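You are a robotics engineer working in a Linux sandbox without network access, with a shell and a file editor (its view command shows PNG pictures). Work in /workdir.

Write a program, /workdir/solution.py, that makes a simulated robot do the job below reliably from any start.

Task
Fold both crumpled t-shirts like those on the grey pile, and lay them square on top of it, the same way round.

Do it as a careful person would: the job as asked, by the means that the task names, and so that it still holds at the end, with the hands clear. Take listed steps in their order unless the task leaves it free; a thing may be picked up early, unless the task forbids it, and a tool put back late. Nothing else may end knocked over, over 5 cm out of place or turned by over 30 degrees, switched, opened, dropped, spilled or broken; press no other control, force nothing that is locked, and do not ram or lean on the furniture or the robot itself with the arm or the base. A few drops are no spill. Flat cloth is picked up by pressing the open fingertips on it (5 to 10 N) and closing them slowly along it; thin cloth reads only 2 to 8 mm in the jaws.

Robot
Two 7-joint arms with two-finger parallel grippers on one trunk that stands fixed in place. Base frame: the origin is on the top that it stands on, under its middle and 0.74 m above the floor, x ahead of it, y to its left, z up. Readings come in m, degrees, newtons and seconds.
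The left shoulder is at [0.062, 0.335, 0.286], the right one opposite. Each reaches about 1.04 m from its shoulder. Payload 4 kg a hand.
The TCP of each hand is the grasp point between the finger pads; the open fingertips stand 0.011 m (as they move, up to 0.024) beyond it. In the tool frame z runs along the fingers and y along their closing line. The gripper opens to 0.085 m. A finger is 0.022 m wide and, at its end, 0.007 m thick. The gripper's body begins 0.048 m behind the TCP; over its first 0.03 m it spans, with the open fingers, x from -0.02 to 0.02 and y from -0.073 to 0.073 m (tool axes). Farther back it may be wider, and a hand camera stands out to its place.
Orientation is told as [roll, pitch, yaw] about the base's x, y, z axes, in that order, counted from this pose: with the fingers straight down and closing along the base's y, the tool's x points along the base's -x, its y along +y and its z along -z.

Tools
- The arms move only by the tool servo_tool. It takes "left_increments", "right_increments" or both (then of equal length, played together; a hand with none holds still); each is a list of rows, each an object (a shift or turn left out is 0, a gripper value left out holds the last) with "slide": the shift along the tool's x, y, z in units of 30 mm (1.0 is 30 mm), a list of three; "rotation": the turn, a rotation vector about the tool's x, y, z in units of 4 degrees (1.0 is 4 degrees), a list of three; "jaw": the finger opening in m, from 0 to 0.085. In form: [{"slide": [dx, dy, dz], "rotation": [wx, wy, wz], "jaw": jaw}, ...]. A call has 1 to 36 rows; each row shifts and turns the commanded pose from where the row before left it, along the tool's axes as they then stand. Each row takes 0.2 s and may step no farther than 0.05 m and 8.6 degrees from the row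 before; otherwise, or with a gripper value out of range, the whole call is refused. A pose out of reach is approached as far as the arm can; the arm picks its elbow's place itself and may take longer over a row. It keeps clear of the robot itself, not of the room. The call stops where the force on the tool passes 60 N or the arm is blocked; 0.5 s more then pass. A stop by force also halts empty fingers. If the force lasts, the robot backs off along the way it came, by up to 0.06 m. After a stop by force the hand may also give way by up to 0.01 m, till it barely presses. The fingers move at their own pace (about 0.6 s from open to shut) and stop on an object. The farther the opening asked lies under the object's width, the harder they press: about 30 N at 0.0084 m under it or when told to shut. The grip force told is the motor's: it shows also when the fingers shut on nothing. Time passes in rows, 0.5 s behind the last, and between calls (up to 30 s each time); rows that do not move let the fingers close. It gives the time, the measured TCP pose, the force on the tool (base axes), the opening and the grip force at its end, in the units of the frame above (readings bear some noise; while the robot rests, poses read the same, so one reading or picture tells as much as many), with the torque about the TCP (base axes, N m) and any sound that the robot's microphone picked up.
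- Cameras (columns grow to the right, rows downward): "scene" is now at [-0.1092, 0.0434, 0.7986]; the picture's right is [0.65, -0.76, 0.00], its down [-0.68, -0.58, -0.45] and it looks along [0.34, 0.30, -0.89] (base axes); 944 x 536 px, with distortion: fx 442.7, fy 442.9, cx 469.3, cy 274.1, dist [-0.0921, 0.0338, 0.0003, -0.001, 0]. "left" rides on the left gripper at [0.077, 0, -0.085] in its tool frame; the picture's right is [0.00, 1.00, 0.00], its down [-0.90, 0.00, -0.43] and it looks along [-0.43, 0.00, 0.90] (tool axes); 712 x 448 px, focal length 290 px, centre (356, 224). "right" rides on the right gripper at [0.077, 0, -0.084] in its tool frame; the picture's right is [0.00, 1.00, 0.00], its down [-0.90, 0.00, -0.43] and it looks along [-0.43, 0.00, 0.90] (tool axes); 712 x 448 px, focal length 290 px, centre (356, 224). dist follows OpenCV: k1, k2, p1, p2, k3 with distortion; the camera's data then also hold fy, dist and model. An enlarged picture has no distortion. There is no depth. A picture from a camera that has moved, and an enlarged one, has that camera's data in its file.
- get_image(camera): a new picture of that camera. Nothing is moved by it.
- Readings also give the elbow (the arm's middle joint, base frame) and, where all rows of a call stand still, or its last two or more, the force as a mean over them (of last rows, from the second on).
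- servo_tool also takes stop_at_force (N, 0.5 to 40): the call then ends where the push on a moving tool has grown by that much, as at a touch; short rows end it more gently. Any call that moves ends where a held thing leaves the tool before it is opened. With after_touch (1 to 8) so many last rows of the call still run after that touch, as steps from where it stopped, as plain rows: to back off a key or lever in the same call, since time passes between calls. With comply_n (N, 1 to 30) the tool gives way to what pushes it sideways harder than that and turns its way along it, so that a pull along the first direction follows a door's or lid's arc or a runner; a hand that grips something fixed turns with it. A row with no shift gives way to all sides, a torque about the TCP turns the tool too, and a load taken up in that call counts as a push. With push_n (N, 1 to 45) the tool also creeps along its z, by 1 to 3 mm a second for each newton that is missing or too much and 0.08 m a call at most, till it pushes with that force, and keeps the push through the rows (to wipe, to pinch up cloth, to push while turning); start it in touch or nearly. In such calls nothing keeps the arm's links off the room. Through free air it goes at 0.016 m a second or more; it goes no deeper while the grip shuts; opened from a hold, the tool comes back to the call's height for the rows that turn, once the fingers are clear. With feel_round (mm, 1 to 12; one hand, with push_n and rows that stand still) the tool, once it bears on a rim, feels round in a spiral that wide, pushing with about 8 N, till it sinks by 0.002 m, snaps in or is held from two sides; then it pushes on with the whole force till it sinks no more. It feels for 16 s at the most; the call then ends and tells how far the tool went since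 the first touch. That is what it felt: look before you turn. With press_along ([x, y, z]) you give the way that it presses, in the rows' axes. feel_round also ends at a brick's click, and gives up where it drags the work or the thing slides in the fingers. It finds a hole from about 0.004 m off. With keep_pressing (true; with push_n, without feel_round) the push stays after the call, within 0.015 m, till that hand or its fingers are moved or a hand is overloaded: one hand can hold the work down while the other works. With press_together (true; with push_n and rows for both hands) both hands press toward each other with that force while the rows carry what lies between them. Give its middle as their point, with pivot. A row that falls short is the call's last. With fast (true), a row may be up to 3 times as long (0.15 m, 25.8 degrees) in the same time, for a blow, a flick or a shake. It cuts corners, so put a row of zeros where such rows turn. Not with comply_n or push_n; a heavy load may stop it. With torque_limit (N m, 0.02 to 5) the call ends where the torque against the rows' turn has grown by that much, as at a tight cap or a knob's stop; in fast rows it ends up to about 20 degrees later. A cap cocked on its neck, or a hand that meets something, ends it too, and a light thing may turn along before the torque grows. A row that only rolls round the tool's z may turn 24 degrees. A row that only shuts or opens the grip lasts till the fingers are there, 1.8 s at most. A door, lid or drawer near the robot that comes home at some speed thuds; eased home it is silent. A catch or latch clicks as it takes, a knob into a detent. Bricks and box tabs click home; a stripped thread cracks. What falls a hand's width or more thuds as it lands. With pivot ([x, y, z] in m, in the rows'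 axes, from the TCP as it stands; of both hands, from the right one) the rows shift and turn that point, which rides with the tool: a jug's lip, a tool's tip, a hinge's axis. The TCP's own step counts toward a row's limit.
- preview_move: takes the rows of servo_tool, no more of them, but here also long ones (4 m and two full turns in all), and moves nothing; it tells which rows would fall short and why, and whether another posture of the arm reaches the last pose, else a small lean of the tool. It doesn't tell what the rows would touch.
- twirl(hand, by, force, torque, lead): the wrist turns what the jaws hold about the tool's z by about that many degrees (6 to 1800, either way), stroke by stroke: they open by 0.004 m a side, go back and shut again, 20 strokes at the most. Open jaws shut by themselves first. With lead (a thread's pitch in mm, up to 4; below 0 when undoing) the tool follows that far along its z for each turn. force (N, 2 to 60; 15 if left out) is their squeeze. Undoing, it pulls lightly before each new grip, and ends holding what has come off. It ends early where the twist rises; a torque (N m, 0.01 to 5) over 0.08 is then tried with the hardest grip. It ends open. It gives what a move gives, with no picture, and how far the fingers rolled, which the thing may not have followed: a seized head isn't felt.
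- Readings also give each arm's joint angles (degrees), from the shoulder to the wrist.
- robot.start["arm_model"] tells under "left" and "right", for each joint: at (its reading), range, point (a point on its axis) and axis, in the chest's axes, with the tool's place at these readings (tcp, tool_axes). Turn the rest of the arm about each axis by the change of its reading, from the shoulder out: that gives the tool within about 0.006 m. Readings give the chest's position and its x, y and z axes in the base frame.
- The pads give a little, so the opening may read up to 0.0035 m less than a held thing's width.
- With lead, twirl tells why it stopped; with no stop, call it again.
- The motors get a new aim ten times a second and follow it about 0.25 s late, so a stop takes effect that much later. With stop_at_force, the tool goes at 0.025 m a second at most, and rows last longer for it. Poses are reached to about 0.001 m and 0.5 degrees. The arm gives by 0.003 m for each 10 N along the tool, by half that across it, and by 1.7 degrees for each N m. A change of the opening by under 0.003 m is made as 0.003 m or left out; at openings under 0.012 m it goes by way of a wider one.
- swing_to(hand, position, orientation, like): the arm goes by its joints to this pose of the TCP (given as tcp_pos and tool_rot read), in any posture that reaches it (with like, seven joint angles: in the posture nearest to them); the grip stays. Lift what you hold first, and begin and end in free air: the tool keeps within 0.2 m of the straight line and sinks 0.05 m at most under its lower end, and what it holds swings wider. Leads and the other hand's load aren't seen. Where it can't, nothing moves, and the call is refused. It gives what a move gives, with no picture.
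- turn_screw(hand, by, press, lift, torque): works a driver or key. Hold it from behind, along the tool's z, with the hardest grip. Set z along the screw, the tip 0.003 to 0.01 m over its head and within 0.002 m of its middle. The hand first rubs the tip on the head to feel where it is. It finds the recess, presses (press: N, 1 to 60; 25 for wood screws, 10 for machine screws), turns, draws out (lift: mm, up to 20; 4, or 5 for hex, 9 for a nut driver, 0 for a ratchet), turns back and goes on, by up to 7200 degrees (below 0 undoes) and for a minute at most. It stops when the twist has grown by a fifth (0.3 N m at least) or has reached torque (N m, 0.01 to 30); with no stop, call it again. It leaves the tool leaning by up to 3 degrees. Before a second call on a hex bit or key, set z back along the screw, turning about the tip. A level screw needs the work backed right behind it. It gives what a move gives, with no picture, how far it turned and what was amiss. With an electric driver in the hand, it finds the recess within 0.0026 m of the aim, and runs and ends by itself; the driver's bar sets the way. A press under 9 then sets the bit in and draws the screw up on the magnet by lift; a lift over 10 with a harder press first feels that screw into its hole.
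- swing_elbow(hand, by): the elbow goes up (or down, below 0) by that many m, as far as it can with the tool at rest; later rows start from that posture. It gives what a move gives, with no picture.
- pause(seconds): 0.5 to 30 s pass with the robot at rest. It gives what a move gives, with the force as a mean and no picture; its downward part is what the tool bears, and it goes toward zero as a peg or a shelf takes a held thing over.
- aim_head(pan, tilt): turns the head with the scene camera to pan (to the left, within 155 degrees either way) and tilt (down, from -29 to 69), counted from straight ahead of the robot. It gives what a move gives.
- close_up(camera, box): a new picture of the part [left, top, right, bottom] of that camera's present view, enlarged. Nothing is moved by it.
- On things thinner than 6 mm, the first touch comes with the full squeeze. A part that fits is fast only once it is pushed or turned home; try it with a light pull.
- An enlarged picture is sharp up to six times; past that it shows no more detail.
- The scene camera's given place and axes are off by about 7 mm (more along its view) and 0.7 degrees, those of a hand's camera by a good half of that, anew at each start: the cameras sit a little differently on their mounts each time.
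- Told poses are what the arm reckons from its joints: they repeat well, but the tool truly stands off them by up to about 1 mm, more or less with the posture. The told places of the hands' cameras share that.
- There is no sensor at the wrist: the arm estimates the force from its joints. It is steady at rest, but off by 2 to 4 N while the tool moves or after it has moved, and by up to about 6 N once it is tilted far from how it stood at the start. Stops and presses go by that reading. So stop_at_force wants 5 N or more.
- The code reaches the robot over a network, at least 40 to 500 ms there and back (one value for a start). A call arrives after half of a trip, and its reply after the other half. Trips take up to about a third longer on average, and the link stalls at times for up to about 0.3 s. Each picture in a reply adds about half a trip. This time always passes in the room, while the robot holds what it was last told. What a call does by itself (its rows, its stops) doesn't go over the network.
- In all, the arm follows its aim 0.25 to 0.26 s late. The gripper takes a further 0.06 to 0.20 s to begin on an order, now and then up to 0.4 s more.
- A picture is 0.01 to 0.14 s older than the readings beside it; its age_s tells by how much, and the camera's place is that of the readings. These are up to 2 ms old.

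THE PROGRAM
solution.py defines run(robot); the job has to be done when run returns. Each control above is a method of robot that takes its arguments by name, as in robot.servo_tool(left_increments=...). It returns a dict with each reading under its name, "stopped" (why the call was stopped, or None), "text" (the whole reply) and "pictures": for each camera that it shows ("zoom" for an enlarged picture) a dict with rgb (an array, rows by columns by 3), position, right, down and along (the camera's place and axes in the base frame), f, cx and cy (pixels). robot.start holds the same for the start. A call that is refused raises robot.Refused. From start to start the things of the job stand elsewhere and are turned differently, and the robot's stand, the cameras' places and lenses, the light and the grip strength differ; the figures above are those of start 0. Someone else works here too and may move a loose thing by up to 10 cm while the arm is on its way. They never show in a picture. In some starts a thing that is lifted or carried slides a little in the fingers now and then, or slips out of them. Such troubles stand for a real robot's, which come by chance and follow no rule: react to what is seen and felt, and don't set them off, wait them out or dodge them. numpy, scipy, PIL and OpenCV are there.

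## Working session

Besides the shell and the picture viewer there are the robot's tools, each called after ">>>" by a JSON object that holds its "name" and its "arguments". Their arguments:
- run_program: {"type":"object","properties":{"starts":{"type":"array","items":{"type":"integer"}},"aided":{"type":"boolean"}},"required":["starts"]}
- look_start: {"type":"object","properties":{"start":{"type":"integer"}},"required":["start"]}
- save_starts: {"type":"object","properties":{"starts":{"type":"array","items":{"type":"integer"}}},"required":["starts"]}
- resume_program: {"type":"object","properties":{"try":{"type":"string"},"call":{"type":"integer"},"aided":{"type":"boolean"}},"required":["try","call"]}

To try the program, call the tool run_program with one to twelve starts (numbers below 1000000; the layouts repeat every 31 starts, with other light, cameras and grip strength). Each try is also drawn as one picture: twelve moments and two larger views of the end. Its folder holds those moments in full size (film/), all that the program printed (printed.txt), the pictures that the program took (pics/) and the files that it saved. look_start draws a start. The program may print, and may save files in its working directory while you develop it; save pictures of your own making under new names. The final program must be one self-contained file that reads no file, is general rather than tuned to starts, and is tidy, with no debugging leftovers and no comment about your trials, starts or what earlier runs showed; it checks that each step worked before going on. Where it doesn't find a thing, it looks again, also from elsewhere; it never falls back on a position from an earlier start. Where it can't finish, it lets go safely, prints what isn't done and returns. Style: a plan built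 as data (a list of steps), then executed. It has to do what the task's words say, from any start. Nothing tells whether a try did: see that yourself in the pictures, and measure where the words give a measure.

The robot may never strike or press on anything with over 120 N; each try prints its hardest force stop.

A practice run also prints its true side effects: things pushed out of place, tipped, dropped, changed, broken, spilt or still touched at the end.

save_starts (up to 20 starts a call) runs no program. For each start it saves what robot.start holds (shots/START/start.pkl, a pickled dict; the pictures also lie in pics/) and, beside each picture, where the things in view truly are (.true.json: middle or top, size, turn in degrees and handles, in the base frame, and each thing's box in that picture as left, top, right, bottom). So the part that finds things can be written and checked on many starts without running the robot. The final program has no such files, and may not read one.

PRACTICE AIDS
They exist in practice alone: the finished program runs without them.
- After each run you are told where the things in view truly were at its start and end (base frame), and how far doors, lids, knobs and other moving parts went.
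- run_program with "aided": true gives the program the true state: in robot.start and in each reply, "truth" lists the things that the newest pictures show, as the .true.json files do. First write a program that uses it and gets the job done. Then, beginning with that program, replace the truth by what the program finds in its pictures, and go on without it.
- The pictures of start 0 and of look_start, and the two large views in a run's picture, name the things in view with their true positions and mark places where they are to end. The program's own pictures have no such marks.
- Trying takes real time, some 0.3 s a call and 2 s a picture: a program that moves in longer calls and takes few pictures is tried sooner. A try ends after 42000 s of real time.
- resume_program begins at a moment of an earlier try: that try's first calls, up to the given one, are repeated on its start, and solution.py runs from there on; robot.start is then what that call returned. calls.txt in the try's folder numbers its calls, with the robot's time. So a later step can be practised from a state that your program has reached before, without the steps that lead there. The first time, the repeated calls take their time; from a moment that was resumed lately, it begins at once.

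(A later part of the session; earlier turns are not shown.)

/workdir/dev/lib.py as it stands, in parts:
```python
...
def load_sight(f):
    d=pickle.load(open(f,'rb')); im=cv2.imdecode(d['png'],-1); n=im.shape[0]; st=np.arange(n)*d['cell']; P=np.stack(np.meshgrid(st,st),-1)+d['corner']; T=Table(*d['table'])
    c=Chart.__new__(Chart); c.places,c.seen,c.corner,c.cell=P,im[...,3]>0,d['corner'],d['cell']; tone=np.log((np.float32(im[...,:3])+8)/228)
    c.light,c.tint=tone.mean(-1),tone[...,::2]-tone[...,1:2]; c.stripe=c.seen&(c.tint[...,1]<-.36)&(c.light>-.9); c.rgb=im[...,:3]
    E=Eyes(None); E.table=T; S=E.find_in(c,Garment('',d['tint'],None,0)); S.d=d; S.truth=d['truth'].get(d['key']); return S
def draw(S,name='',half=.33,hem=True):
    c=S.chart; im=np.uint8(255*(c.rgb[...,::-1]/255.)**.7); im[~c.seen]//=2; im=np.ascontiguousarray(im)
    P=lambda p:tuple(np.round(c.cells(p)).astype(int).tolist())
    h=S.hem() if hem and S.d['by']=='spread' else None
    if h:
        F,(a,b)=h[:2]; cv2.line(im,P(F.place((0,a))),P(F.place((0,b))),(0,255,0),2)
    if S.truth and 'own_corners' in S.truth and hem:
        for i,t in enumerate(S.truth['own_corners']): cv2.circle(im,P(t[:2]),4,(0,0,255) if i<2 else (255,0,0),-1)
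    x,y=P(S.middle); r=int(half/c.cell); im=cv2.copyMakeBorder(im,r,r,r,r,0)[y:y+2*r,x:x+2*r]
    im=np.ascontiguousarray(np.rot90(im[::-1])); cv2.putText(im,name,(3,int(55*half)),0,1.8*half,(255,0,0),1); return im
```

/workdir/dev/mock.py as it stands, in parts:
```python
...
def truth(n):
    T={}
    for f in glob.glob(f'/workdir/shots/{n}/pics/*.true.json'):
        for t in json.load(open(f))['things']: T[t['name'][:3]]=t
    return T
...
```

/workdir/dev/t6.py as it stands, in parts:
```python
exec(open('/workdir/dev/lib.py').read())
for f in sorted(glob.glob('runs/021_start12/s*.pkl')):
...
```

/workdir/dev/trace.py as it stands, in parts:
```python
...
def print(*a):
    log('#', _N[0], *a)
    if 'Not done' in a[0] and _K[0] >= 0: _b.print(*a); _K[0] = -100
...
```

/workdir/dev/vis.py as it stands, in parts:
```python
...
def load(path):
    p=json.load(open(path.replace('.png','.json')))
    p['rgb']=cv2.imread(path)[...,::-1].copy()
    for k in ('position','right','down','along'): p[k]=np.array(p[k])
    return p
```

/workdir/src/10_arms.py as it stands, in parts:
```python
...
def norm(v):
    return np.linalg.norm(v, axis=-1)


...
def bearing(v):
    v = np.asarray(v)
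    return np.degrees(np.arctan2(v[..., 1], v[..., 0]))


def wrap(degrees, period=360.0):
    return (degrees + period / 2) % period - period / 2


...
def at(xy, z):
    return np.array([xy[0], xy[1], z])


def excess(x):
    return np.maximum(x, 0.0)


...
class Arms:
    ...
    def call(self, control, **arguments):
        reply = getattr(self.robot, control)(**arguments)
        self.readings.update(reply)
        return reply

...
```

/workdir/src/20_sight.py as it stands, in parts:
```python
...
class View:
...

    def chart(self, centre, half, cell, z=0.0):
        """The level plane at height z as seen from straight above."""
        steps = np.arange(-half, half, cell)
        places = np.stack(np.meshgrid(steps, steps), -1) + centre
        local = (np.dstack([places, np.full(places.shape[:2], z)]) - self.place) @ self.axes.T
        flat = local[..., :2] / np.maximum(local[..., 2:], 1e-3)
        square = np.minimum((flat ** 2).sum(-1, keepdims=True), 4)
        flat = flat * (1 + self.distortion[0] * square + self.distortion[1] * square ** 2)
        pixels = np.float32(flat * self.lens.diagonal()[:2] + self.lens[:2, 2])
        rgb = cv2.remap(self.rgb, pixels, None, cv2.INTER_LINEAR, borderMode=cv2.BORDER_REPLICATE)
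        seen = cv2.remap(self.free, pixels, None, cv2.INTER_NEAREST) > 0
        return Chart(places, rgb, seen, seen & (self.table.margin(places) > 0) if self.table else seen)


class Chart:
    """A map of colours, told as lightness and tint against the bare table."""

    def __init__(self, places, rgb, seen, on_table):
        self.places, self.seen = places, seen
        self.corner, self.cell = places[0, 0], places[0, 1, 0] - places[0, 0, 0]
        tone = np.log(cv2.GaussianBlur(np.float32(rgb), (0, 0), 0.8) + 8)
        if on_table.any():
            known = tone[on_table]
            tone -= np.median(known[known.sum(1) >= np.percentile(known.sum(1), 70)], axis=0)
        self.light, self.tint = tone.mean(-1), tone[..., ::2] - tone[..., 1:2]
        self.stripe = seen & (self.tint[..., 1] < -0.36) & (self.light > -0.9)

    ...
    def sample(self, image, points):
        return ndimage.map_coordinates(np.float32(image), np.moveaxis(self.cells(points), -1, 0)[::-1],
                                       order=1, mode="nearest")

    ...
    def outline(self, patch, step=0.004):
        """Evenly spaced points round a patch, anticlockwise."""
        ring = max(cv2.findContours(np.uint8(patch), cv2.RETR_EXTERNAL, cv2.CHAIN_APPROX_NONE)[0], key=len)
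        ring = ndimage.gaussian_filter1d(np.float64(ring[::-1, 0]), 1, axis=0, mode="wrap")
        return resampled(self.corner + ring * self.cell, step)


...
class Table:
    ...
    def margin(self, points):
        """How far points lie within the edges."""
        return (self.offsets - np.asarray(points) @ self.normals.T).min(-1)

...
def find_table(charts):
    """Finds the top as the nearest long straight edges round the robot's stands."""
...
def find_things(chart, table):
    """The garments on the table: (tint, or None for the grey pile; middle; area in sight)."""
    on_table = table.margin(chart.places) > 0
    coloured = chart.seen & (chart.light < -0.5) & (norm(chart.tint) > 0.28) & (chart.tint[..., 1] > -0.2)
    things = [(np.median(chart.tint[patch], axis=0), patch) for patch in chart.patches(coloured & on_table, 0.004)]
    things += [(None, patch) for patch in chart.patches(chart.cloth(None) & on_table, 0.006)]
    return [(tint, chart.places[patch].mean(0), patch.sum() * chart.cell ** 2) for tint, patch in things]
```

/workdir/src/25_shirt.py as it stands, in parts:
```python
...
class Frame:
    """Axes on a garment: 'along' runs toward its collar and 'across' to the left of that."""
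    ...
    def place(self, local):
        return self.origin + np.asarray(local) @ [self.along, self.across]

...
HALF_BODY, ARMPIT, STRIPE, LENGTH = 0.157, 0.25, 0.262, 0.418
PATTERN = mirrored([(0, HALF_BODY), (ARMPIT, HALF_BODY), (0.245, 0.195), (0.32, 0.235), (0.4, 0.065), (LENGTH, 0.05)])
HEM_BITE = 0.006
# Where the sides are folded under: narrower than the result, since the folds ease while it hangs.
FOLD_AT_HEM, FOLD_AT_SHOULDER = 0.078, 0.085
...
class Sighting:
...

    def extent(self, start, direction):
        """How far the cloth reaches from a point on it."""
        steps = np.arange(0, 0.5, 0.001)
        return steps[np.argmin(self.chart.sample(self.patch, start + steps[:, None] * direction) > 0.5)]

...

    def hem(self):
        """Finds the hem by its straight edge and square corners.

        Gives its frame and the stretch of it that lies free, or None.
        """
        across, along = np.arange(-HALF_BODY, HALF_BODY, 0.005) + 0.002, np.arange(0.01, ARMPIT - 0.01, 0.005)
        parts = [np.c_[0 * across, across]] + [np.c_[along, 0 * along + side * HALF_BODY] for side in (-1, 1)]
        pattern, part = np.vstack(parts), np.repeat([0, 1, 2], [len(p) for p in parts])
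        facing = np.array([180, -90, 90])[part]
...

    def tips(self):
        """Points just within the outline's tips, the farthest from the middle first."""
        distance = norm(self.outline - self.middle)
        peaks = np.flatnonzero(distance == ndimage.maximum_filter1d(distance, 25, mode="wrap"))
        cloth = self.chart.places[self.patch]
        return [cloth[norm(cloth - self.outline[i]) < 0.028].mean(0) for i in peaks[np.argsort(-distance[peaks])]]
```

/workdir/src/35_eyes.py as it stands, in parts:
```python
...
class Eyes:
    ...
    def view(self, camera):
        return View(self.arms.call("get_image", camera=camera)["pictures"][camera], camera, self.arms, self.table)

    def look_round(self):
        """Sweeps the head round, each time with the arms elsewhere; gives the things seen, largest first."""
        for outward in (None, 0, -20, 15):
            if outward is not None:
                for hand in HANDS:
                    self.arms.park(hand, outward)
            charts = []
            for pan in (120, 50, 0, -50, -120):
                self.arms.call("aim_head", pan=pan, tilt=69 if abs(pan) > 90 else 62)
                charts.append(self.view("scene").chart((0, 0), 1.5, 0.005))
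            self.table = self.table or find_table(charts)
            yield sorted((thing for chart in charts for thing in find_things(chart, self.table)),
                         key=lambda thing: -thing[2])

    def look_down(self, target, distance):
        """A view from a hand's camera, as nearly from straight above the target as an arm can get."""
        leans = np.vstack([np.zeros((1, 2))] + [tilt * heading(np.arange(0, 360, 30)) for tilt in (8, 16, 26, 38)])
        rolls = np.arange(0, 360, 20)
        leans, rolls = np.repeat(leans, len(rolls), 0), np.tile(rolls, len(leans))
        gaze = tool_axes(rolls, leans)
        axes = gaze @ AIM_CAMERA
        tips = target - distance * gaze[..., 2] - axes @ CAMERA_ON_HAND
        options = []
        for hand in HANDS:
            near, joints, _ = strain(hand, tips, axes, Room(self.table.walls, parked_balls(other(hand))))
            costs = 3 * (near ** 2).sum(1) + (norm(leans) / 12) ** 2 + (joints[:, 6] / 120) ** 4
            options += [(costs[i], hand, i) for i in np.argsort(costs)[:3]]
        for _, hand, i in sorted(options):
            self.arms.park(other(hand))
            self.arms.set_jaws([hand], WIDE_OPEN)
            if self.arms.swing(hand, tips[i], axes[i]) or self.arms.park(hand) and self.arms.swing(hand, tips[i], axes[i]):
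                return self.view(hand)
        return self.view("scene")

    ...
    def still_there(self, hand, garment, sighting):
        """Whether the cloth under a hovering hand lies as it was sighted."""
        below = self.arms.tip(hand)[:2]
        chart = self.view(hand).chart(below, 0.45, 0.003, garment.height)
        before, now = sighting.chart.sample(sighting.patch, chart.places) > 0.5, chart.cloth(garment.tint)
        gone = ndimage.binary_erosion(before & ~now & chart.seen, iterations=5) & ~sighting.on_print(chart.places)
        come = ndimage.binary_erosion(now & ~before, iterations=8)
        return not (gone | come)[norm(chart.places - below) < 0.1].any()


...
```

View /workdir/dev/a.png

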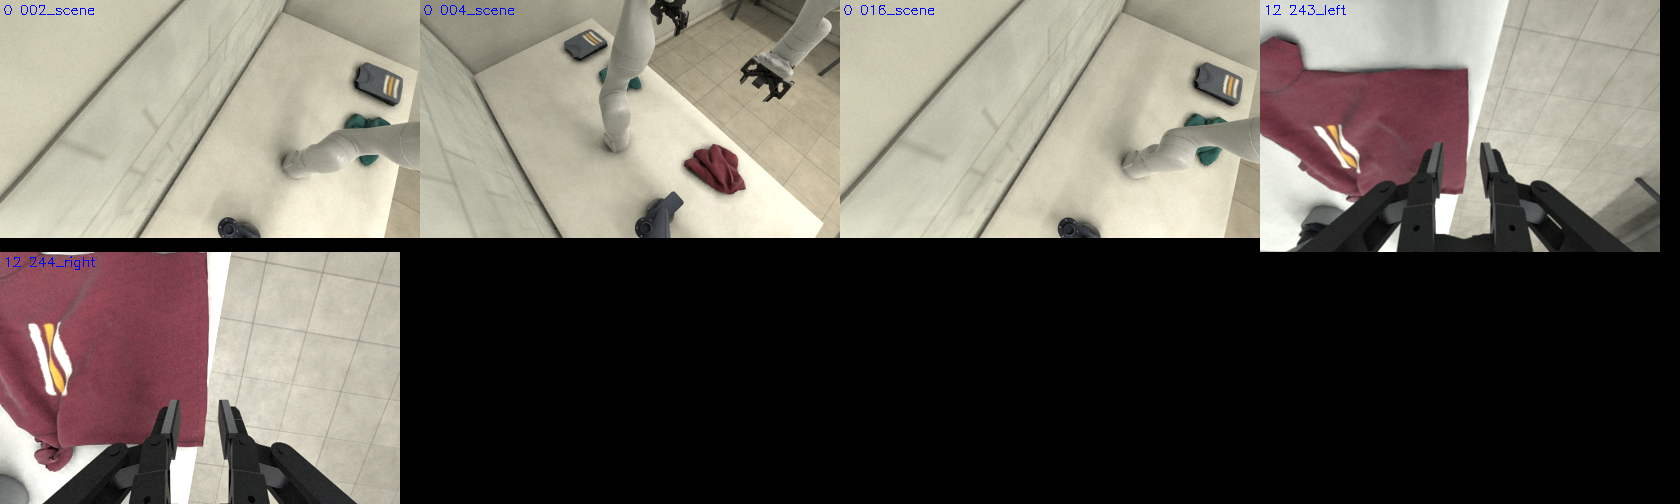

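```bash
cd /workdir && python3 - <<'E'
p='src/20_sight.py'; s=open(p).read()
s=s.replace('''    def chart(self, centre, half, cell, z=0.0):
        """The level plane at height z as seen from straight above."""''','''    def chart(self, centre, half, cell, z=0.0, covered=None):
        """The level plane at height z as seen from straight above; 'covered' tells where cloth is expected."""''')
s=s.replace('''        return Chart(places, rgb, seen, seen & (self.table.margin(places) > 0) if self.table else seen)''','''        bare = seen & (self.table.margin(places) > 0) if self.table else seen
        return Chart(places, rgb, seen, bare & ~covered(places) if covered else bare)''')
s=s.replace("seen, on_table):","seen, bare):").replace('''        if on_table.any():
            known = tone[on_table]''','''        if bare.any():
            known = tone[bare]''')
open(p,'w').write(s)

p='src/35_eyes.py'; s=open(p).read()
a=s.index("    def look_round"); b=s.index("    def look_down")
s=s[:a]+'''    def sweep_head(self):
        for pan in (120, -120, -50, 50, 0):
            self.arms.call("aim_head", pan=pan, tilt=69 if abs(pan) > 90 else 62)
            yield self.view("scene").chart((0, 0), 1.5, 0.005)

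    def sweep_hands(self, spots):
        for spot in spots:
            if self.table.margin(spot) > 0:
                yield self.look_down(at(spot, 0), 0.6).chart(spot, 0.7, 0.005)

    def look_round(self):
        """Looks with the head, then with the hands where the arms hide the table; gives what each look shows."""
        for sweep in (self.sweep_head(), self.sweep_hands([(0.25, 0.62), (0.25, -0.62), (0.55, 0.35)]),
                      self.sweep_hands([(0.25, 0), (-0.15, 0.65), (-0.15, -0.65), (0.65, 0.65)]), self.sweep_head()):
            charts = list(sweep)
            self.table = self.table or find_table(charts)
            yield sorted((thing for chart in charts for thing in find_things(chart, self.table)),
                         key=lambda thing: -thing[2])

'''+s[b:]
s=s.replace('''0.003, garment.height)
        before, now = sighting.chart.sample(sighting.patch, chart.places) > 0.5, chart''','''0.003, garment.height, sighting.covers)
        before, now = sighting.covers(chart.places), chart''')
s=s.replace("return not (gone | come)[norm(chart.places - below) < 0.1].any()","return not (gone | come)[(norm(chart.places - below) < 0.1) & (self.table.margin(chart.places) > 0)].any()")
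open(p,'w').write(s)

p='src/25_shirt.py'; s=open(p).read()
s=s.replace('''    def extent(self''','''    def covers(self, points):
        return self.chart.sample(self.patch, points) > 0.5

    def extent(self''').replace("np.argmin(self.chart.sample(self.patch, start + steps[:, None] * direction) > 0.5)","np.argmin(self.covers(start + steps[:, None] * direction))")
a=s.index("    def hem(self)"); b=s.index("    def tips")
s=s[:a]+'''    def corners(self):
        """Indices of the outline's convex corners."""
        before, after = (np.roll(self.outline, shift, 0) - self.outline for shift in (10, -10))
        turn = wrap(bearing(after) - bearing(-before))
        return np.flatnonzero((turn == ndimage.maximum_filter1d(turn, 15, mode="wrap")) & (turn > 45))

    def hem_candidates(self):
        """Pairs of corners a hem's width apart, as (misfit to a straight edge with square sides, corners)."""
        count, sure = len(self.outline), ~self.hidden & (self.table.margin(self.outline) > -0.005)
        for first, last in itertools.permutations(self.corners(), 2):
            ends = self.outline[[last, first]]
            width = norm(ends[1] - ends[0])
            if abs(width - 2 * HALF_BODY + 0.015) < 0.045 and sure[[first, last]].all():
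                local = Frame(ends.mean(0), bearing(ends[1] - ends[0]) - 90).local(self.outline)
                edge = np.arange(first, first + (last - first) % count) % count
                sides = [local[(index + way * np.arange(5, 40)) % count] for index, way in ((first, -1), (last, 1))]
                skews = sorted(np.abs(np.abs(side[:, 1]) - HALF_BODY).mean() + excess(0.15 - side[-1, 0]) / 2 for side in sides)
                bow = np.abs(local[edge, 0]).max() + 0.03 * (~sure[edge]).mean()
                yield bow / 2 + skews[0] + skews[1] / 4 + abs(width - 2 * HALF_BODY + 0.008) / 4, ends

    def hem(self):
        """The two corners of the hem, if it shows; seen from the collar the left one comes first."""
        misfit, ends = min(self.hem_candidates(), key=lambda candidate: candidate[0], default=(np.inf, None))
        return ends if misfit < HEM_MISFIT else None

'''+s[b:]
s=s.replace("HEM_BITE = 0.006\n","HEM_MISFIT = 0.045\n")
open(p,'w').write(s)
p='dev/lib.py'; s=open(p).read()
s=s.replace("    if h:\n        F,(a,b)=h[:2]; cv2.line(im,P(F.place((0,a))),P(F.place((0,b))),(0,255,0),2)","    if h is not None: cv2.line(im,P(h[0]),P(h[1]),(0,255,0),1)")
open(p,'w').write(s)
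E
cat > dev/t7.py <<'E'
exec(open('/workdir/dev/lib.py').read())
G=[];B=[]
for f in sorted(f for g in sys.argv[1:] for f in glob.glob(f'/workdir/runs/{g}/s*.pkl')):
    d=pickle.load(open(f,'rb'))
    if d['by']!='spread': continue
    S=load_sight(f); C=sorted(S.hem_candidates(),key=lambda c:c[0])
    if C:
        m,e=C[0]; T=np.array(S.truth['own_corners'])[:2,:2]; err=min(norm(e-T).max(),norm(e[::-1]-T).max())
        (G if err<.04 else B).append((round(m*1000),f.split('start')[1][:-4].replace('/s0','/'),round(err*100)))
print('good',*[f'{a}:{b}' if a>30 else a for a,b,c in sorted(G)]); print('bad',*[f'{a}:{b}({c})' for a,b,c in sorted(B)[:16]])
E
python3 dev/t7.py '021*'
```

```text
good 7 7 7 8 9 9 9 9 9 10 10 10 10 11 11 12 13 13 13 13 14 14 15 17 17 17 19 21 23 26 29 32:18/123 32:20/133 34:13/082 38:18/107 38:20/117 41:1/176 42:13/130 54:1/207 58:20/221 81:1/159 92:13/260 143:20/161 148:24/165
bad 12:24/236(5) 13:24/216(6) 14:24/198(6) 24:13/179(5) 26:13/163(27) 26:13/196(28) 31:13/099(25) 31:27/264(23) 33:13/146(27) 33:24/299(23) 40:12/186(31) 43:27/232(24) 45:24/181(23) 46:20/193(5) 46:20/207(5) 49:27/248(24)
```

```bash
cd /workdir && ls -la . src dev runs | head -150 && wc -l src/*.py
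```

```text
.:
total 112
drwxr-xr-x  8 agent agent  4096 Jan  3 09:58 .
drwxr-xr-x 22 root  root   4096 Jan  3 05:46 ..
drwxr-xr-x  2 agent agent  4096 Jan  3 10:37 dev
drwxr-xr-x  2 agent agent  4096 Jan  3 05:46 pics
drwxr-xr-x 50 agent agent  4096 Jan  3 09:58 runs
drwxr-xr-x 44 agent agent  4096 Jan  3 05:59 shots
-rw-r--r--  1 agent agent 77026 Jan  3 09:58 solution.py
drwxr-xr-x  2 agent agent  4096 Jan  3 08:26 src
drwxr-xr-x  3 agent agent  4096 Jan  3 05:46 start0

dev:
total 4512
drwxr-xr-x 2 agent agent    4096 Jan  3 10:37 .
drwxr-xr-x 8 agent agent    4096 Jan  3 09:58 ..
-rw-r--r-- 1 agent agent  789024 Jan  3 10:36 a.png
-rw-r--r-- 1 agent agent  747847 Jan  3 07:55 b.png
-rw-r--r-- 1 agent agent    8239 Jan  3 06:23 base.py
-rwxr-xr-x 1 agent agent     177 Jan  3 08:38 build.sh
-rw-r--r-- 1 agent agent     971 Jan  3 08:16 c1.py
-rw-r--r-- 1 agent agent     871 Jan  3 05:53 e1.py
-rw-r--r-- 1 agent agent     976 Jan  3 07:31 e10.py
-rw-r--r-- 1 agent agent     716 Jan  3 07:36 e11.py
-rw-r--r-- 1 agent agent     543 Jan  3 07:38 e12.py
-rw-r--r-- 1 agent agent     583 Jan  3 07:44 e13.py
-rw-r--r-- 1 agent agent    1718 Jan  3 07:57 e14.py
-rw-r--r-- 1 agent agent    1153 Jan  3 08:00 e15.py
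-rw-r--r-- 1 agent agent    1227 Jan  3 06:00 e2.py
-rw-r--r-- 1 agent agent    1323 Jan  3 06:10 e3.py
-rw-r--r-- 1 agent agent    1255 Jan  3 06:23 e4.py
-rw-r--r-- 1 agent agent    2281 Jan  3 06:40 e5.py
-rw-r--r-- 1 agent agent     277 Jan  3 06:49 e6.py
-rw-r--r-- 1 agent agent     344 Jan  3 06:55 e7.py
-rw-r--r-- 1 agent agent    1414 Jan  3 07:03 e8.py
-rw-r--r-- 1 agent agent     473 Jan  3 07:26 e9.py
-rw-r--r-- 1 agent agent     431 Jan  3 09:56 grips.py
-rw-r--r-- 1 agent agent     899 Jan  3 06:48 k1.py
-rw-r--r-- 1 agent agent    1548 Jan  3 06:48 k2.py
-rw-r--r-- 1 agent agent     306 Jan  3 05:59 keys.py
-rw-r--r-- 1 agent agent    1243 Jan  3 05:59 keytab.py
-rwxr-xr-x 1 agent agent     357 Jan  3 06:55 last.sh
-rwxr-xr-x 1 agent agent     254 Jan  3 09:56 lg.sh
-rw-r--r-- 1 agent agent    3578 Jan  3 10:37 lib.py
-rw-r--r-- 1 agent agent    1370 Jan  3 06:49 logwrap.py
-rwxr-xr-x 1 agent agent     134 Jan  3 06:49 mk.sh
-rw-r--r-- 1 agent agent    5200 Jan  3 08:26 mock.py
-rw-r--r-- 1 agent agent     710 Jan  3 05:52 sheet.py
-rw-r--r-- 1 agent agent 1686307 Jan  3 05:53 sheet0.png
-rw-r--r-- 1 agent agent 1182059 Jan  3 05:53 sheet1.png
-rw-r--r-- 1 agent agent     866 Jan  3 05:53 sheet2.py
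-rw-r--r-- 1 agent agent     790 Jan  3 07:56 sheet3.py
-rw-r--r-- 1 agent agent     747 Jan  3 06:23 show.py
-rw-r--r-- 1 agent agent     389 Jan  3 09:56 ss.py
-rw-r--r-- 1 agent agent     425 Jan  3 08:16 t1.py
-rw-r--r-- 1 agent agent     556 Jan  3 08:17 t2.py
-rw-r--r-- 1 agent agent     449 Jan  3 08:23 t3.py
-rw-r--r-- 1 agent agent    1417 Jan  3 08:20 t4.py
-rw-r--r-- 1 agent agent     550 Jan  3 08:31 t5.py
-rw-r--r-- 1 agent agent     352 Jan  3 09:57 t6.py
-rw-r--r-- 1 agent agent     634 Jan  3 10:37 t7.py
-rw-r--r-- 1 agent agent     948 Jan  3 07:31 topv.py
-rw-r--r-- 1 agent agent    3071 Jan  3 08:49 trace.py
-rw-r--r-- 1 agent agent     764 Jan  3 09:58 v1.py
-rw-r--r-- 1 agent agent    1027 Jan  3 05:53 vis.py
-rw-r--r-- 1 agent agent    3209 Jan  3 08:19 xlib.py

runs:
total 200
drwxr-xr-x 50 agent agent 4096 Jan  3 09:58 .
drwxr-xr-x  8 agent agent 4096 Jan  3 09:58 ..
drwxr-xr-x  3 agent agent 4096 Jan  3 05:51 002_start1
drwxr-xr-x  4 agent agent 4096 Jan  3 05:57 004_start23
drwxr-xr-x  4 agent agent 4096 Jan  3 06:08 006_start116
drwxr-xr-x  4 agent agent 4096 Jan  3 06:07 006_start147
drwxr-xr-x  4 agent agent 4096 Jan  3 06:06 006_start178
drwxr-xr-x  4 agent agent 4096 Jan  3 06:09 006_start23
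drwxr-xr-x  4 agent agent 4096 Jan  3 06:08 006_start54
drwxr-xr-x  4 agent agent 4096 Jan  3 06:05 006_start85
drwxr-xr-x  4 agent agent 4096 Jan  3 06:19 007_start116
drwxr-xr-x  4 agent agent 4096 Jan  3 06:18 007_start23
drwxr-xr-x  4 agent agent 4096 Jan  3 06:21 007_start54
drwxr-xr-x  4 agent agent 4096 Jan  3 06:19 007_start85
drwxr-xr-x  4 agent agent 4096 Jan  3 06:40 008_start54
drwxr-xr-x  4 agent agent 4096 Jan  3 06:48 009_start23
drwxr-xr-x  4 agent agent 4096 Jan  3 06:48 009_start54
drwxr-xr-x  4 agent agent 4096 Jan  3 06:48 009_start85
drwxr-xr-x  4 agent agent 4096 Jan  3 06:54 010_start54
drwxr-xr-x  4 agent agent 4096 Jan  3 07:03 011_start54
drwxr-xr-x  4 agent agent 4096 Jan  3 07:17 012_start54
drwxr-xr-x  4 agent agent 4096 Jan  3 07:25 013_start54
drwxr-xr-x  4 agent agent 4096 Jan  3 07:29 014_start54
drwxr-xr-x  4 agent agent 4096 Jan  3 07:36 015_start54
drwxr-xr-x  4 agent agent 4096 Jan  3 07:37 016_start23
drwxr-xr-x  4 agent agent 4096 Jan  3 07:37 016_start54
drwxr-xr-x  4 agent agent 4096 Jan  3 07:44 017_start54
drwxr-xr-x  4 agent agent 4096 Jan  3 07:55 018_start54
drwxr-xr-x  4 agent agent 4096 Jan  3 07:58 019_start0
drwxr-xr-x  4 agent agent 4096 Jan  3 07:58 019_start1
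drwxr-xr-x  4 agent agent 4096 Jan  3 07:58 019_start12
drwxr-xr-x  4 agent agent 4096 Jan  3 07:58 019_start13
drwxr-xr-x  4 agent agent 4096 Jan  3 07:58 019_start18
drwxr-xr-x  4 agent agent 4096 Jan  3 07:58 019_start26
drwxr-xr-x  4 agent agent 4096 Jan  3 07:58 019_start27
drwxr-xr-x  4 agent agent 4096 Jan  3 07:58 019_start29
drwxr-xr-x  4 agent agent 4096 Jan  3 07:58 019_start30
drwxr-xr-x  4 agent agent 4096 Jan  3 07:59 019_start5
drwxr-xr-x  4 agent agent 4096 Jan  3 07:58 019_start6
drwxr-xr-x  4 agent agent 4096 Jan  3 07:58 019_start7
drwxr-xr-x  4 agent agent 4096 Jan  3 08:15 020_start54
drwxr-xr-x  4 agent agent 4096 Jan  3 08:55 021_start0
drwxr-xr-x  4 agent agent 4096 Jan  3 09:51 021_start1
drwxr-xr-x  4 agent agent 4096 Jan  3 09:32 021_start12
drwxr-xr-x  4 agent agent 4096 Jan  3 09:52 021_start13
drwxr-xr-x  4 agent agent 4096 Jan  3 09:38 021_start18
drwxr-xr-x  4 agent agent 4096 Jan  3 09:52 021_start20
drwxr-xr-x  4 agent agent 4096 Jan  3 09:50 021_start24
drwxr-xr-x  4 agent agent 4096 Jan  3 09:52 021_start27
drwxr-xr-x  4 agent agent 4096 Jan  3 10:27 022_start54

src:
total 92
drwxr-xr-x 2 agent agent  4096 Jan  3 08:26 .
drwxr-xr-x 8 agent agent  4096 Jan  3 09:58 ..
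-rw-r--r-- 1 agent agent 18148 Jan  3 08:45 10_arms.py
-rw-r--r-- 1 agent agent  9875 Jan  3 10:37 20_sight.py
-rw-r--r-- 1 agent agent  7362 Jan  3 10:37 25_shirt.py
-rw-r--r-- 1 agent agent  5969 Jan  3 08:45 30_moves.py
-rw-r--r-- 1 agent agent  5676 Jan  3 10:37 35_eyes.py
-rw-r--r-- 1 agent agent  8296 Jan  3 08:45 40_places.py
-rw-r--r-- 1 agent agent 16274 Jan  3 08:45 50_job.py
  399 src/10_arms.py
  184 src/20_sight.py
  154 src/25_shirt.py
  108 src/30_moves.py
  111 src/35_eyes.py
  166 src/40_places.py
  321 src/50_job.py
 1443 total
```

```bash
cd /workdir && cat src/00*.py src/10_arms.py
```

```text
import itertools
from dataclasses import dataclass, field, replace

import cv2
import numpy as np
from scipy import ndimage
from scipy.spatial import cKDTree
from scipy.spatial.transform import Rotation

HANDS = ("left", "right")
UP = np.array([0.0, 0.0, 1.0])


class Setback(Exception):
    """A step did not work out; the things have to be looked at again."""


def other(hand):
    return HANDS[1 - HANDS.index(hand)]


def norm(v):
    return np.linalg.norm(v, axis=-1)


def unit(v):
    return np.asarray(v, float) / (norm(v)[..., None] + 1e-12)


def heading(degrees):
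    return np.stack([np.cos(np.radians(degrees)), np.sin(np.radians(degrees))], -1)


def bearing(v):
    v = np.asarray(v)
    return np.degrees(np.arctan2(v[..., 1], v[..., 0]))


def wrap(degrees, period=360.0):
    return (degrees + period / 2) % period - period / 2


def left_of(v):
    return np.stack([-v[..., 1], v[..., 0]], -1)


def at(xy, z):
    return np.array([xy[0], xy[1], z])


def excess(x):
    return np.maximum(x, 0.0)


# ------------------------------------------------------------------ arm geometry

FINGERS_DOWN = np.diag([-1.0, 1.0, -1.0])
SHOULDER = {"left": np.array([0.06, 0.33, 0.286]), "right": np.array([0.06, -0.33, 0.286])}
UPPER_ARM, FOREARM, WRIST_TO_TIP = 0.421, 0.314, 0.333
TCP_TO_TIP = 0.0235  # with the fingers nearly shut

# Balls that wrap the hand (tool axes, from the fingertips), the arm and the head's post.
HAND_BALLS = np.array([[0, 0, -0.012, 0.025], [0, 0, -0.055, 0.045], [0, 0, -0.095, 0.062],
                       [0.077, 0, -0.11, 0.035], [0, 0, -0.145, 0.05], [0, 0, -0.195, 0.075],
                       [0, 0, -0.265, 0.05], [0, 0, -0.333, 0.055]])
ARM_RADII = np.r_[HAND_BALLS[:, 3], 0.05, 0.05, 0.055, 0.075, 0.055, 0.05, 0.05, 0.07, 0.05, 0.05]
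POST_BALLS = np.array([[0, 0, 0.03, 0.048], [0.03, 0, 0.1, 0.045], [-0.03, 0, 0.1, 0.05]]
                      + [[0.005 - 0.2 * z, 0, z, 0.035] for z in np.arange(0.17, 0.8, 0.07)]
                      + [[-0.12, 0, 0.82, 0.08]])
STAND_BALLS = np.array([[*SHOULDER[hand][:2], z, 0.05] for hand in HANDS for z in (0.02, 0.085, 0.15, 0.215, 0.28)])


def tool_axes(closing, lean):
    """Tool axes for a closing line's bearing and the wrist's lean (a level vector, degrees)."""
    lean = np.asarray(lean, float)
    line = heading(np.broadcast_to(closing, lean.shape[:-1]))
    upright = np.zeros(lean.shape[:-1] + (3, 3))
    upright[..., :2, 0], upright[..., :2, 1], upright[..., 2, 2] = left_of(line), line, -1
    turn = np.concatenate([left_of(lean), np.zeros_like(lean[..., :1])], -1).reshape(-1, 3)
    return Rotation.from_rotvec(turn, degrees=True).as_matrix().reshape(upright.shape) @ upright


def posture(hand, tip, axes):
    """Elbow-up joint angles, the wrist's distance from the shoulder and the arm's balls."""
    shoulder = SHOULDER[hand]
    wrist = tip - WRIST_TO_TIP * axes[..., 2]
    span = wrist - shoulder
    reach, out = norm(span), unit(span * [1, 1, 0])
    bend = np.arccos(np.clip((reach ** 2 - UPPER_ARM ** 2 - FOREARM ** 2)
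                             / (2 * UPPER_ARM * FOREARM), -0.99, 0.99))
    pitch = (np.arctan2(norm(span[..., :2]), span[..., 2])
             - np.arctan2(FOREARM * np.sin(bend), UPPER_ARM + FOREARM * np.cos(bend)))

    def pitched(angle):
        return out * np.sin(angle)[..., None] + UP * np.cos(angle)[..., None]

    elbow = shoulder + UPPER_ARM * pitched(pitch)
    forearm = np.stack([pitched(pitch + bend + np.pi / 2), np.cross(UP, out), pitched(pitch + bend)], -2)
    m = forearm @ (axes * [-1, -1, 1])
    twist = np.arctan2(m[..., 1, 2], m[..., 0, 2])
    roll = np.arctan2(m[..., 1, 0] - m[..., 0, 1], m[..., 0, 0] + m[..., 1, 1]) - twist
    sign = 1 if hand == "left" else -1
    joints = np.degrees(np.stack([-sign * np.arctan2(out[..., 1], out[..., 0]), pitch, 0 * pitch, bend,
                                  sign * twist, np.arccos(np.clip(m[..., 2, 2], -1, 1)), sign * roll], -1))
    links = ([wrist + (elbow - wrist) * t for t in (0.25, 0.5, 0.75, 1)]
             + [elbow + (shoulder - elbow) * t for t in (0.25, 0.5, 0.75, 1)]
             + [0 * elbow + at(shoulder, z) for z in (0.16, 0.05)])
    balls = np.concatenate([tip[..., None, :] + HAND_BALLS[:, :3] @ np.swapaxes(axes, -1, -2),
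                            np.stack(links, -2)], -2)
    return wrap(joints), reach, balls


def parked_pose(hand, outward=0):
    """A pose out of the way, ahead of the shoulder or turned outward from there."""
    azimuth = outward if hand == "left" else -outward
    return at(SHOULDER[hand][:2] + 0.44 * heading(azimuth), 0.3), tool_axes(azimuth - 90, np.zeros(2))


def parked_balls(hand):
    return np.c_[posture(hand, *parked_pose(hand))[2], ARM_RADII]


def gaps(balls, radii, others, other_radii):
    """For each ball, its clearance from the nearest of the others."""
    square = ((balls ** 2).sum(-1)[..., :, None] + (others ** 2).sum(-1)[..., None, :]
              - 2 * balls @ np.swapaxes(others, -1, -2))
    return (np.sqrt(excess(square)) - other_radii).min(-1) - radii


@dataclass
class Room:
    """What the arms keep clear of: walls as (outward normal, offset), and balls."""
    walls: list = field(default_factory=list)
    balls: np.ndarray = field(default_factory=lambda: np.zeros((0, 4)))

    def plus(self, balls):
        return Room(self.walls, np.vstack([self.balls, balls]))


def strain(hand, tip, axes, room):
    """How near a pose comes to the arm's limits (0 at ease, 1 at the limit), with its posture."""
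    joints, reach, balls = posture(hand, tip, axes)
    fixed = np.vstack([POST_BALLS, STAND_BALLS, room.balls])
    limits = np.stack([(reach - 0.69) / 0.038, (0.285 - reach) / 0.03, (np.abs(joints[..., 0]) - 150) / 20,
                       (6 - joints[..., 1]) / 20, (np.abs(joints[..., 4]) - 60) / 60, (joints[..., 5] - 100) / 13,
                       (0.24 - norm(balls[..., 7, :2] - SHOULDER[hand][:2])) / 0.07,
                       (0.07 - balls[..., 3, 2]) / 0.025], -1)
    parts = [limits, (0.03 - gaps(balls[..., :13, :], ARM_RADII[:13], fixed[:, :3], fixed[:, 3])) / 0.03]
    parts += [(0.05 - (offset - balls[..., :13, :2] @ outward - ARM_RADII[:13])) / 0.04
              for outward, offset in room.walls]
    return excess(np.concatenate(parts, -1)), joints, balls


@dataclass
class Key:
    """A place that the fingertips pass on their way."""
    tip: np.ndarray
    closing: float             # bearing of the line along which the fingers close
    level: float = 0.0         # how much it matters that both fingertips are at one height
    speed: float = 0.2         # of the move that leads here
    lean: np.ndarray = field(default_factory=lambda: np.zeros(2))
    firm: float = 0.0          # how much it matters that the lean stays as given

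    @property
    def axes(self):
        return tool_axes(self.closing, self.lean)

    def moved(self, shift, **changes):
        return replace(self, tip=self.tip + shift, **changes)


@dataclass
class Fit:
    """Paths of the hands with their cost and their worst strain."""
    cost: float
    worst: float
    paths: dict

    @property
    def feasible(self):
        return self.worst <= 1


def with_midpoints(values, axis=0):
    values = np.moveaxis(np.asarray(values, float), axis, 0)
    dense = np.repeat(values, 2, 0)
    return np.moveaxis((dense[:-1] + dense[1:]) / 2, 0, axis)


def fit_leans(paths, room, rounds=12):
    """Leans the hands along their paths so that the arms reach and stay apart."""
    hands = list(paths)
    if len(hands) == 1:
        room = room.plus(parked_balls(other(hands[0])))
    tips, closing, wanted, level, firm = (
        np.array([[getattr(key, name) for key in paths[h]] for h in hands], float)
        for name in ("tip", "closing", "lean", "level", "firm"))
    steps = norm(np.diff(tips, axis=1))[..., None]

    def residuals(leans):
        dense = with_midpoints(leans, 2)
        strains, arms, rolls = [], [], []
        for i, hand in enumerate(hands):
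            axes = tool_axes(with_midpoints(closing[i]), dense[:, i])
            near, joints, balls = strain(hand, with_midpoints(tips[i]) + 0 * axes[..., 0], axes, room)
            strains += [near, excess(norm(dense[:, i]) - 50)[..., None] / 20]
            arms.append(balls)
            rolls.append(np.abs(np.unwrap(joints[0, :, 6], period=360)).max())
        if len(hands) == 2:
            strains.append(excess(0.04 - gaps(arms[0], ARM_RADII, arms[1], ARM_RADII)) / 0.04)
        strains = np.concatenate(strains, -1)
        parts = [strains, (leans - wanted) * (1 / 50 + firm[..., None] / 3),
                 (leans * heading(closing)).sum(-1) * level / 5, np.diff(leans, axis=2) / (3 + 200 * steps)]
        return np.hstack([p.reshape(len(leans), -1) for p in parts]), strains[0].max(), np.array(rolls)

    out = tips[..., :2] - np.array([SHOULDER[h][:2] for h in hands])[:, None]
    leans = wanted + unit(out) * np.clip((0.45 - norm(out)) * 100, -30, 30)[..., None] * ((norm(wanted) == 0) & (firm == 0))[..., None]
    probes = np.vstack([np.zeros(leans.size), 0.2 * np.eye(leans.size)]).reshape((-1,) + leans.shape)
    for _ in range(rounds):
        r = residuals(leans + probes)[0]
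        step = -np.linalg.lstsq((r[1:] - r[0]).T / 0.2, r[0], rcond=None)[0].reshape(leans.shape)
        tries = np.array([leans + np.clip(step, -20, 20) * s for s in (0, 0.1, 0.4, 1)])
        costs = (residuals(tries)[0] ** 2).sum(1)
        leans = tries[costs.argmin()]
        if costs.min() > 0.98 * costs[0]:
            break
    r, worst, rolls = residuals(leans[None])
    rolled = excess(rolls - 125) / 35
    fitted = {h: [replace(key, lean=lean) for key, lean in zip(paths[h], leans[i])] for i, h in enumerate(hands)}
    worst = max(worst, rolled.max())
    return Fit((r ** 2).sum() + (2 * rolled ** 2 + rolls / 1000 + 1000 * excess(rolled - 1)).sum()
               + 100 * excess(worst - 1) * (rounds > 0), worst, fitted)


def feasible_fits(ways, room, extra_cost=0.0):
    """Those ways (hand: keys) to make a move that the arms can follow, each hand its easier way round."""
    fits = []
    for paths in ways:
        flipped = [{hand: [replace(key, closing=key.closing + flip) for key in keys]
                    for (hand, keys), flip in zip(paths.items(), flips)}
                   for flips in itertools.product((0, 180), repeat=len(paths))]
        fit = fit_leans(min(flipped, key=lambda option: fit_leans(option, room, rounds=0).cost), room)
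        if fit.feasible:
            fits.append(replace(fit, cost=fit.cost + extra_cost))
    return sorted(fits, key=lambda fit: fit.cost)


def easiest(options, room, count=40):
    """The feasible fits of the cheapest options (cost, ways), the easiest first."""
    fits = []
    for cost, ways in sorted(options, key=lambda option: option[0])[:count]:
        if cost == np.inf or len(fits) >= 3 and cost > fits[0].cost:
            break
        fits = sorted(fits + feasible_fits(ways, room, cost), key=lambda fit: fit.cost)
    return fits


# ------------------------------------------------------------------ moving

ROW_SECONDS, ROW_DEGREES, ROWS_PER_CALL = 0.2, 8.0, 36
THINNEST_GRIP, THICKEST_GRIP, LET_GO, WIDE_OPEN = 0.0007, 0.02, 0.026, 0.085


class Arms:
    """Moves the hands and keeps their commanded poses and the latest readings."""

    def __init__(self, robot):
        self.robot = robot
        self.readings = dict(robot.start)
        self.aim = {hand: self.measured(hand) for hand in HANDS}

    def call(self, control, **arguments):
        reply = getattr(self.robot, control)(**arguments)
        self.readings.update(reply)
        return reply

    def measured(self, hand):
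        axes = Rotation.from_euler("xyz", self.readings[hand + "_tool_rot"], degrees=True).as_matrix()
        axes = axes @ FINGERS_DOWN
        return self.readings[hand + "_tcp_pos"] + TCP_TO_TIP * axes[:, 2], axes

    def tip(self, hand):
        return self.aim[hand][0]

    def opening(self, hand):
        return self.readings[hand + "_width"]

    def holds(self, hand):
        return THINNEST_GRIP < self.opening(hand) < THICKEST_GRIP

    def key(self, hand):
        """The hand's commanded pose as a key."""
        tip, axes = self.aim[hand]
        lean = -unit(axes[:2, 2]) * np.degrees(np.arccos(min(-axes[2, 2], 1)))
        upright = tool_axes(90, lean).T @ axes
        return Key(tip, bearing(FINGERS_DOWN @ upright[:, 1]), lean=lean, firm=1)

    @staticmethod
    def rows(start, poses):
        """Rows of increments that lead from a pose through poses (fingertip, axes, opening or None)."""
        (tip, axes), rows = start, []
        for next_tip, next_axes, jaw in poses:
            shift = next_tip - tip - TCP_TO_TIP * (next_axes[:, 2] - axes[:, 2])
            turn = Rotation.from_matrix(axes.T @ next_axes).as_rotvec(degrees=True)
            rows.append({"slide": (axes.T @ shift / 0.03).tolist(), "rotation": (turn / 4).tolist()})
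            if jaw is not None:
                rows[-1]["jaw"] = float(jaw)
            tip, axes = next_tip, next_axes
        return rows

    def play(self, poses, **options):
        """Plays one pose a row for each hand given; raises Setback where the arms fall short."""
        for first in range(0, len(next(iter(poses.values()))), ROWS_PER_CALL):
            part = {h: p[first:first + ROWS_PER_CALL] for h, p in poses.items()}
            reply = self.call("servo_tool", **options,
                              **{h + "_increments": self.rows(self.aim[h], p) for h, p in part.items()})
            if reply["stopped"] or "out of reach" in reply["text"]:
                self.aim.update({h: self.measured(h) for h in part})
                raise Setback(reply["stopped"] or "a pose was out of reach")
            self.aim.update({h: p[-1][:2] for h, p in part.items()})

    def poses_along(self, paths):
        """Cuts the hands' paths of keys into poses a row apart."""
        poses = {hand: [(*self.aim[hand], None)] for hand in paths}
        for keys in zip(*paths.values()):
            legs, count = {}, 1
            for hand, key in zip(paths, keys):
                tip, axes, _ = poses[hand][-1]
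                turn = Rotation.from_matrix(axes.T @ key.axes).as_rotvec()
                legs[hand] = tip, axes, key.tip - tip, turn
                length = norm(key.tip - tip) + TCP_TO_TIP * norm(turn)
                count = max(count, length / (key.speed * ROW_SECONDS), np.degrees(norm(turn)) / ROW_DEGREES)
            for hand, (tip, axes, shift, turn) in legs.items():
                poses[hand] += [(tip + shift * t, axes @ Rotation.from_rotvec(turn * t).as_matrix(), None)
                                for t in np.linspace(0, 1, int(np.ceil(count)) + 1)[1:]]
        return {hand: p[1:] for hand, p in poses.items()}

    def follow(self, paths, **options):
        self.play(self.poses_along(paths), **options)

    def can_follow(self, paths):
        rows = {h + "_increments": self.rows(self.aim[h], [(k.tip, k.axes, None) for k in keys])
                for h, keys in paths.items()}
        return "fall short" not in self.call("preview_move", **rows)["text"]

    def swing(self, hand, tip, axes):
        """Takes an empty hand through free air to a pose, elbow up; tells whether it got there."""
        orientation = Rotation.from_matrix(axes @ FINGERS_DOWN).as_euler("xyz", degrees=True)
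        try:
            reply = self.call("swing_to", hand=hand, position=(tip - TCP_TO_TIP * axes[:, 2]).tolist(),
                              orientation=orientation.tolist(), like=posture(hand, tip, axes)[0].tolist())
        except self.robot.Refused:
            return False
        arrived = not reply["stopped"] and norm(self.measured(hand)[0] - tip) < 0.004
        self.aim[hand] = (tip, axes) if arrived else self.measured(hand)
        return arrived

    def set_jaws(self, hands, opening):
        if any(abs(self.opening(hand) - opening) > 0.003 for hand in hands):
            self.play({hand: [(*self.aim[hand], opening)] for hand in hands})

    def park(self, hand, outward=0):
        tip, axes = parked_pose(hand, outward)
        return norm(self.tip(hand) - tip) < 0.005 or self.swing(hand, tip, axes)

    def go_to_start(self, fits, opening):
        """Takes the hands to the start of the first fit that the robot can follow; gives its paths."""
        for fit in fits[:4]:
            for hand in HANDS:
                self.park(hand)
            self.set_jaws(fit.paths, opening)
            if (all(self.swing(hand, keys[0].tip, keys[0].axes) for hand, keys in fit.paths.items())
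                    and self.can_follow(fit.paths)):
                return fit.paths
        raise Setback("the arms find no way to make the move")

    def touch_down(self, hand, depth):
        """Lowers a hand till it meets something."""
        try:
            self.follow({hand: [self.key(hand).moved(-depth * UP, speed=0.012)]}, stop_at_force=5)
        except Setback:
            return
        raise Setback("the fingers met nothing")

    def pinch(self, keys, opening):
        """Presses the open fingertips on the cloth and closes them slowly along it."""
        self.follow({hand: [key.moved(0.03 * UP)] for hand, key in keys.items()})
        rows = [(0.015, 1), (0.006, 1), (0, 1), (0.0002, 1), (0.0004, 0.75), (0.0006, 0.5), (0.0008, 0.3),
                (0.001, 0), (0.0012, 0), (0.0014, 0), (0.0016, 0), (0.004, 0), (0.012, 0), (0.025, 0)]
        self.play({hand: [(key.tip + UP * (rise + 0.011 * abs(key.axes[2, 0])), key.axes, opening * share)
                          for rise, share in rows] for hand, key in keys.items()})
        if not all(self.holds(hand) for hand in keys):
            raise Setback("the fingers did not catch the cloth")

    def release(self, keys, away):
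        """Opens the fingers a little and draws them off the cloth."""
        self.play({hand: [(key.tip + at(away * share, rise), key.axes, LET_GO)
                          for rise, share in ((0.0003, 0), (0.0006, 0), (0.001, 0), (0.002, 0.5), (0.015, 1), (0.05, 1))]
                   for hand, key in keys.items()})cat: 'src/00*.py': No such file or directory
```

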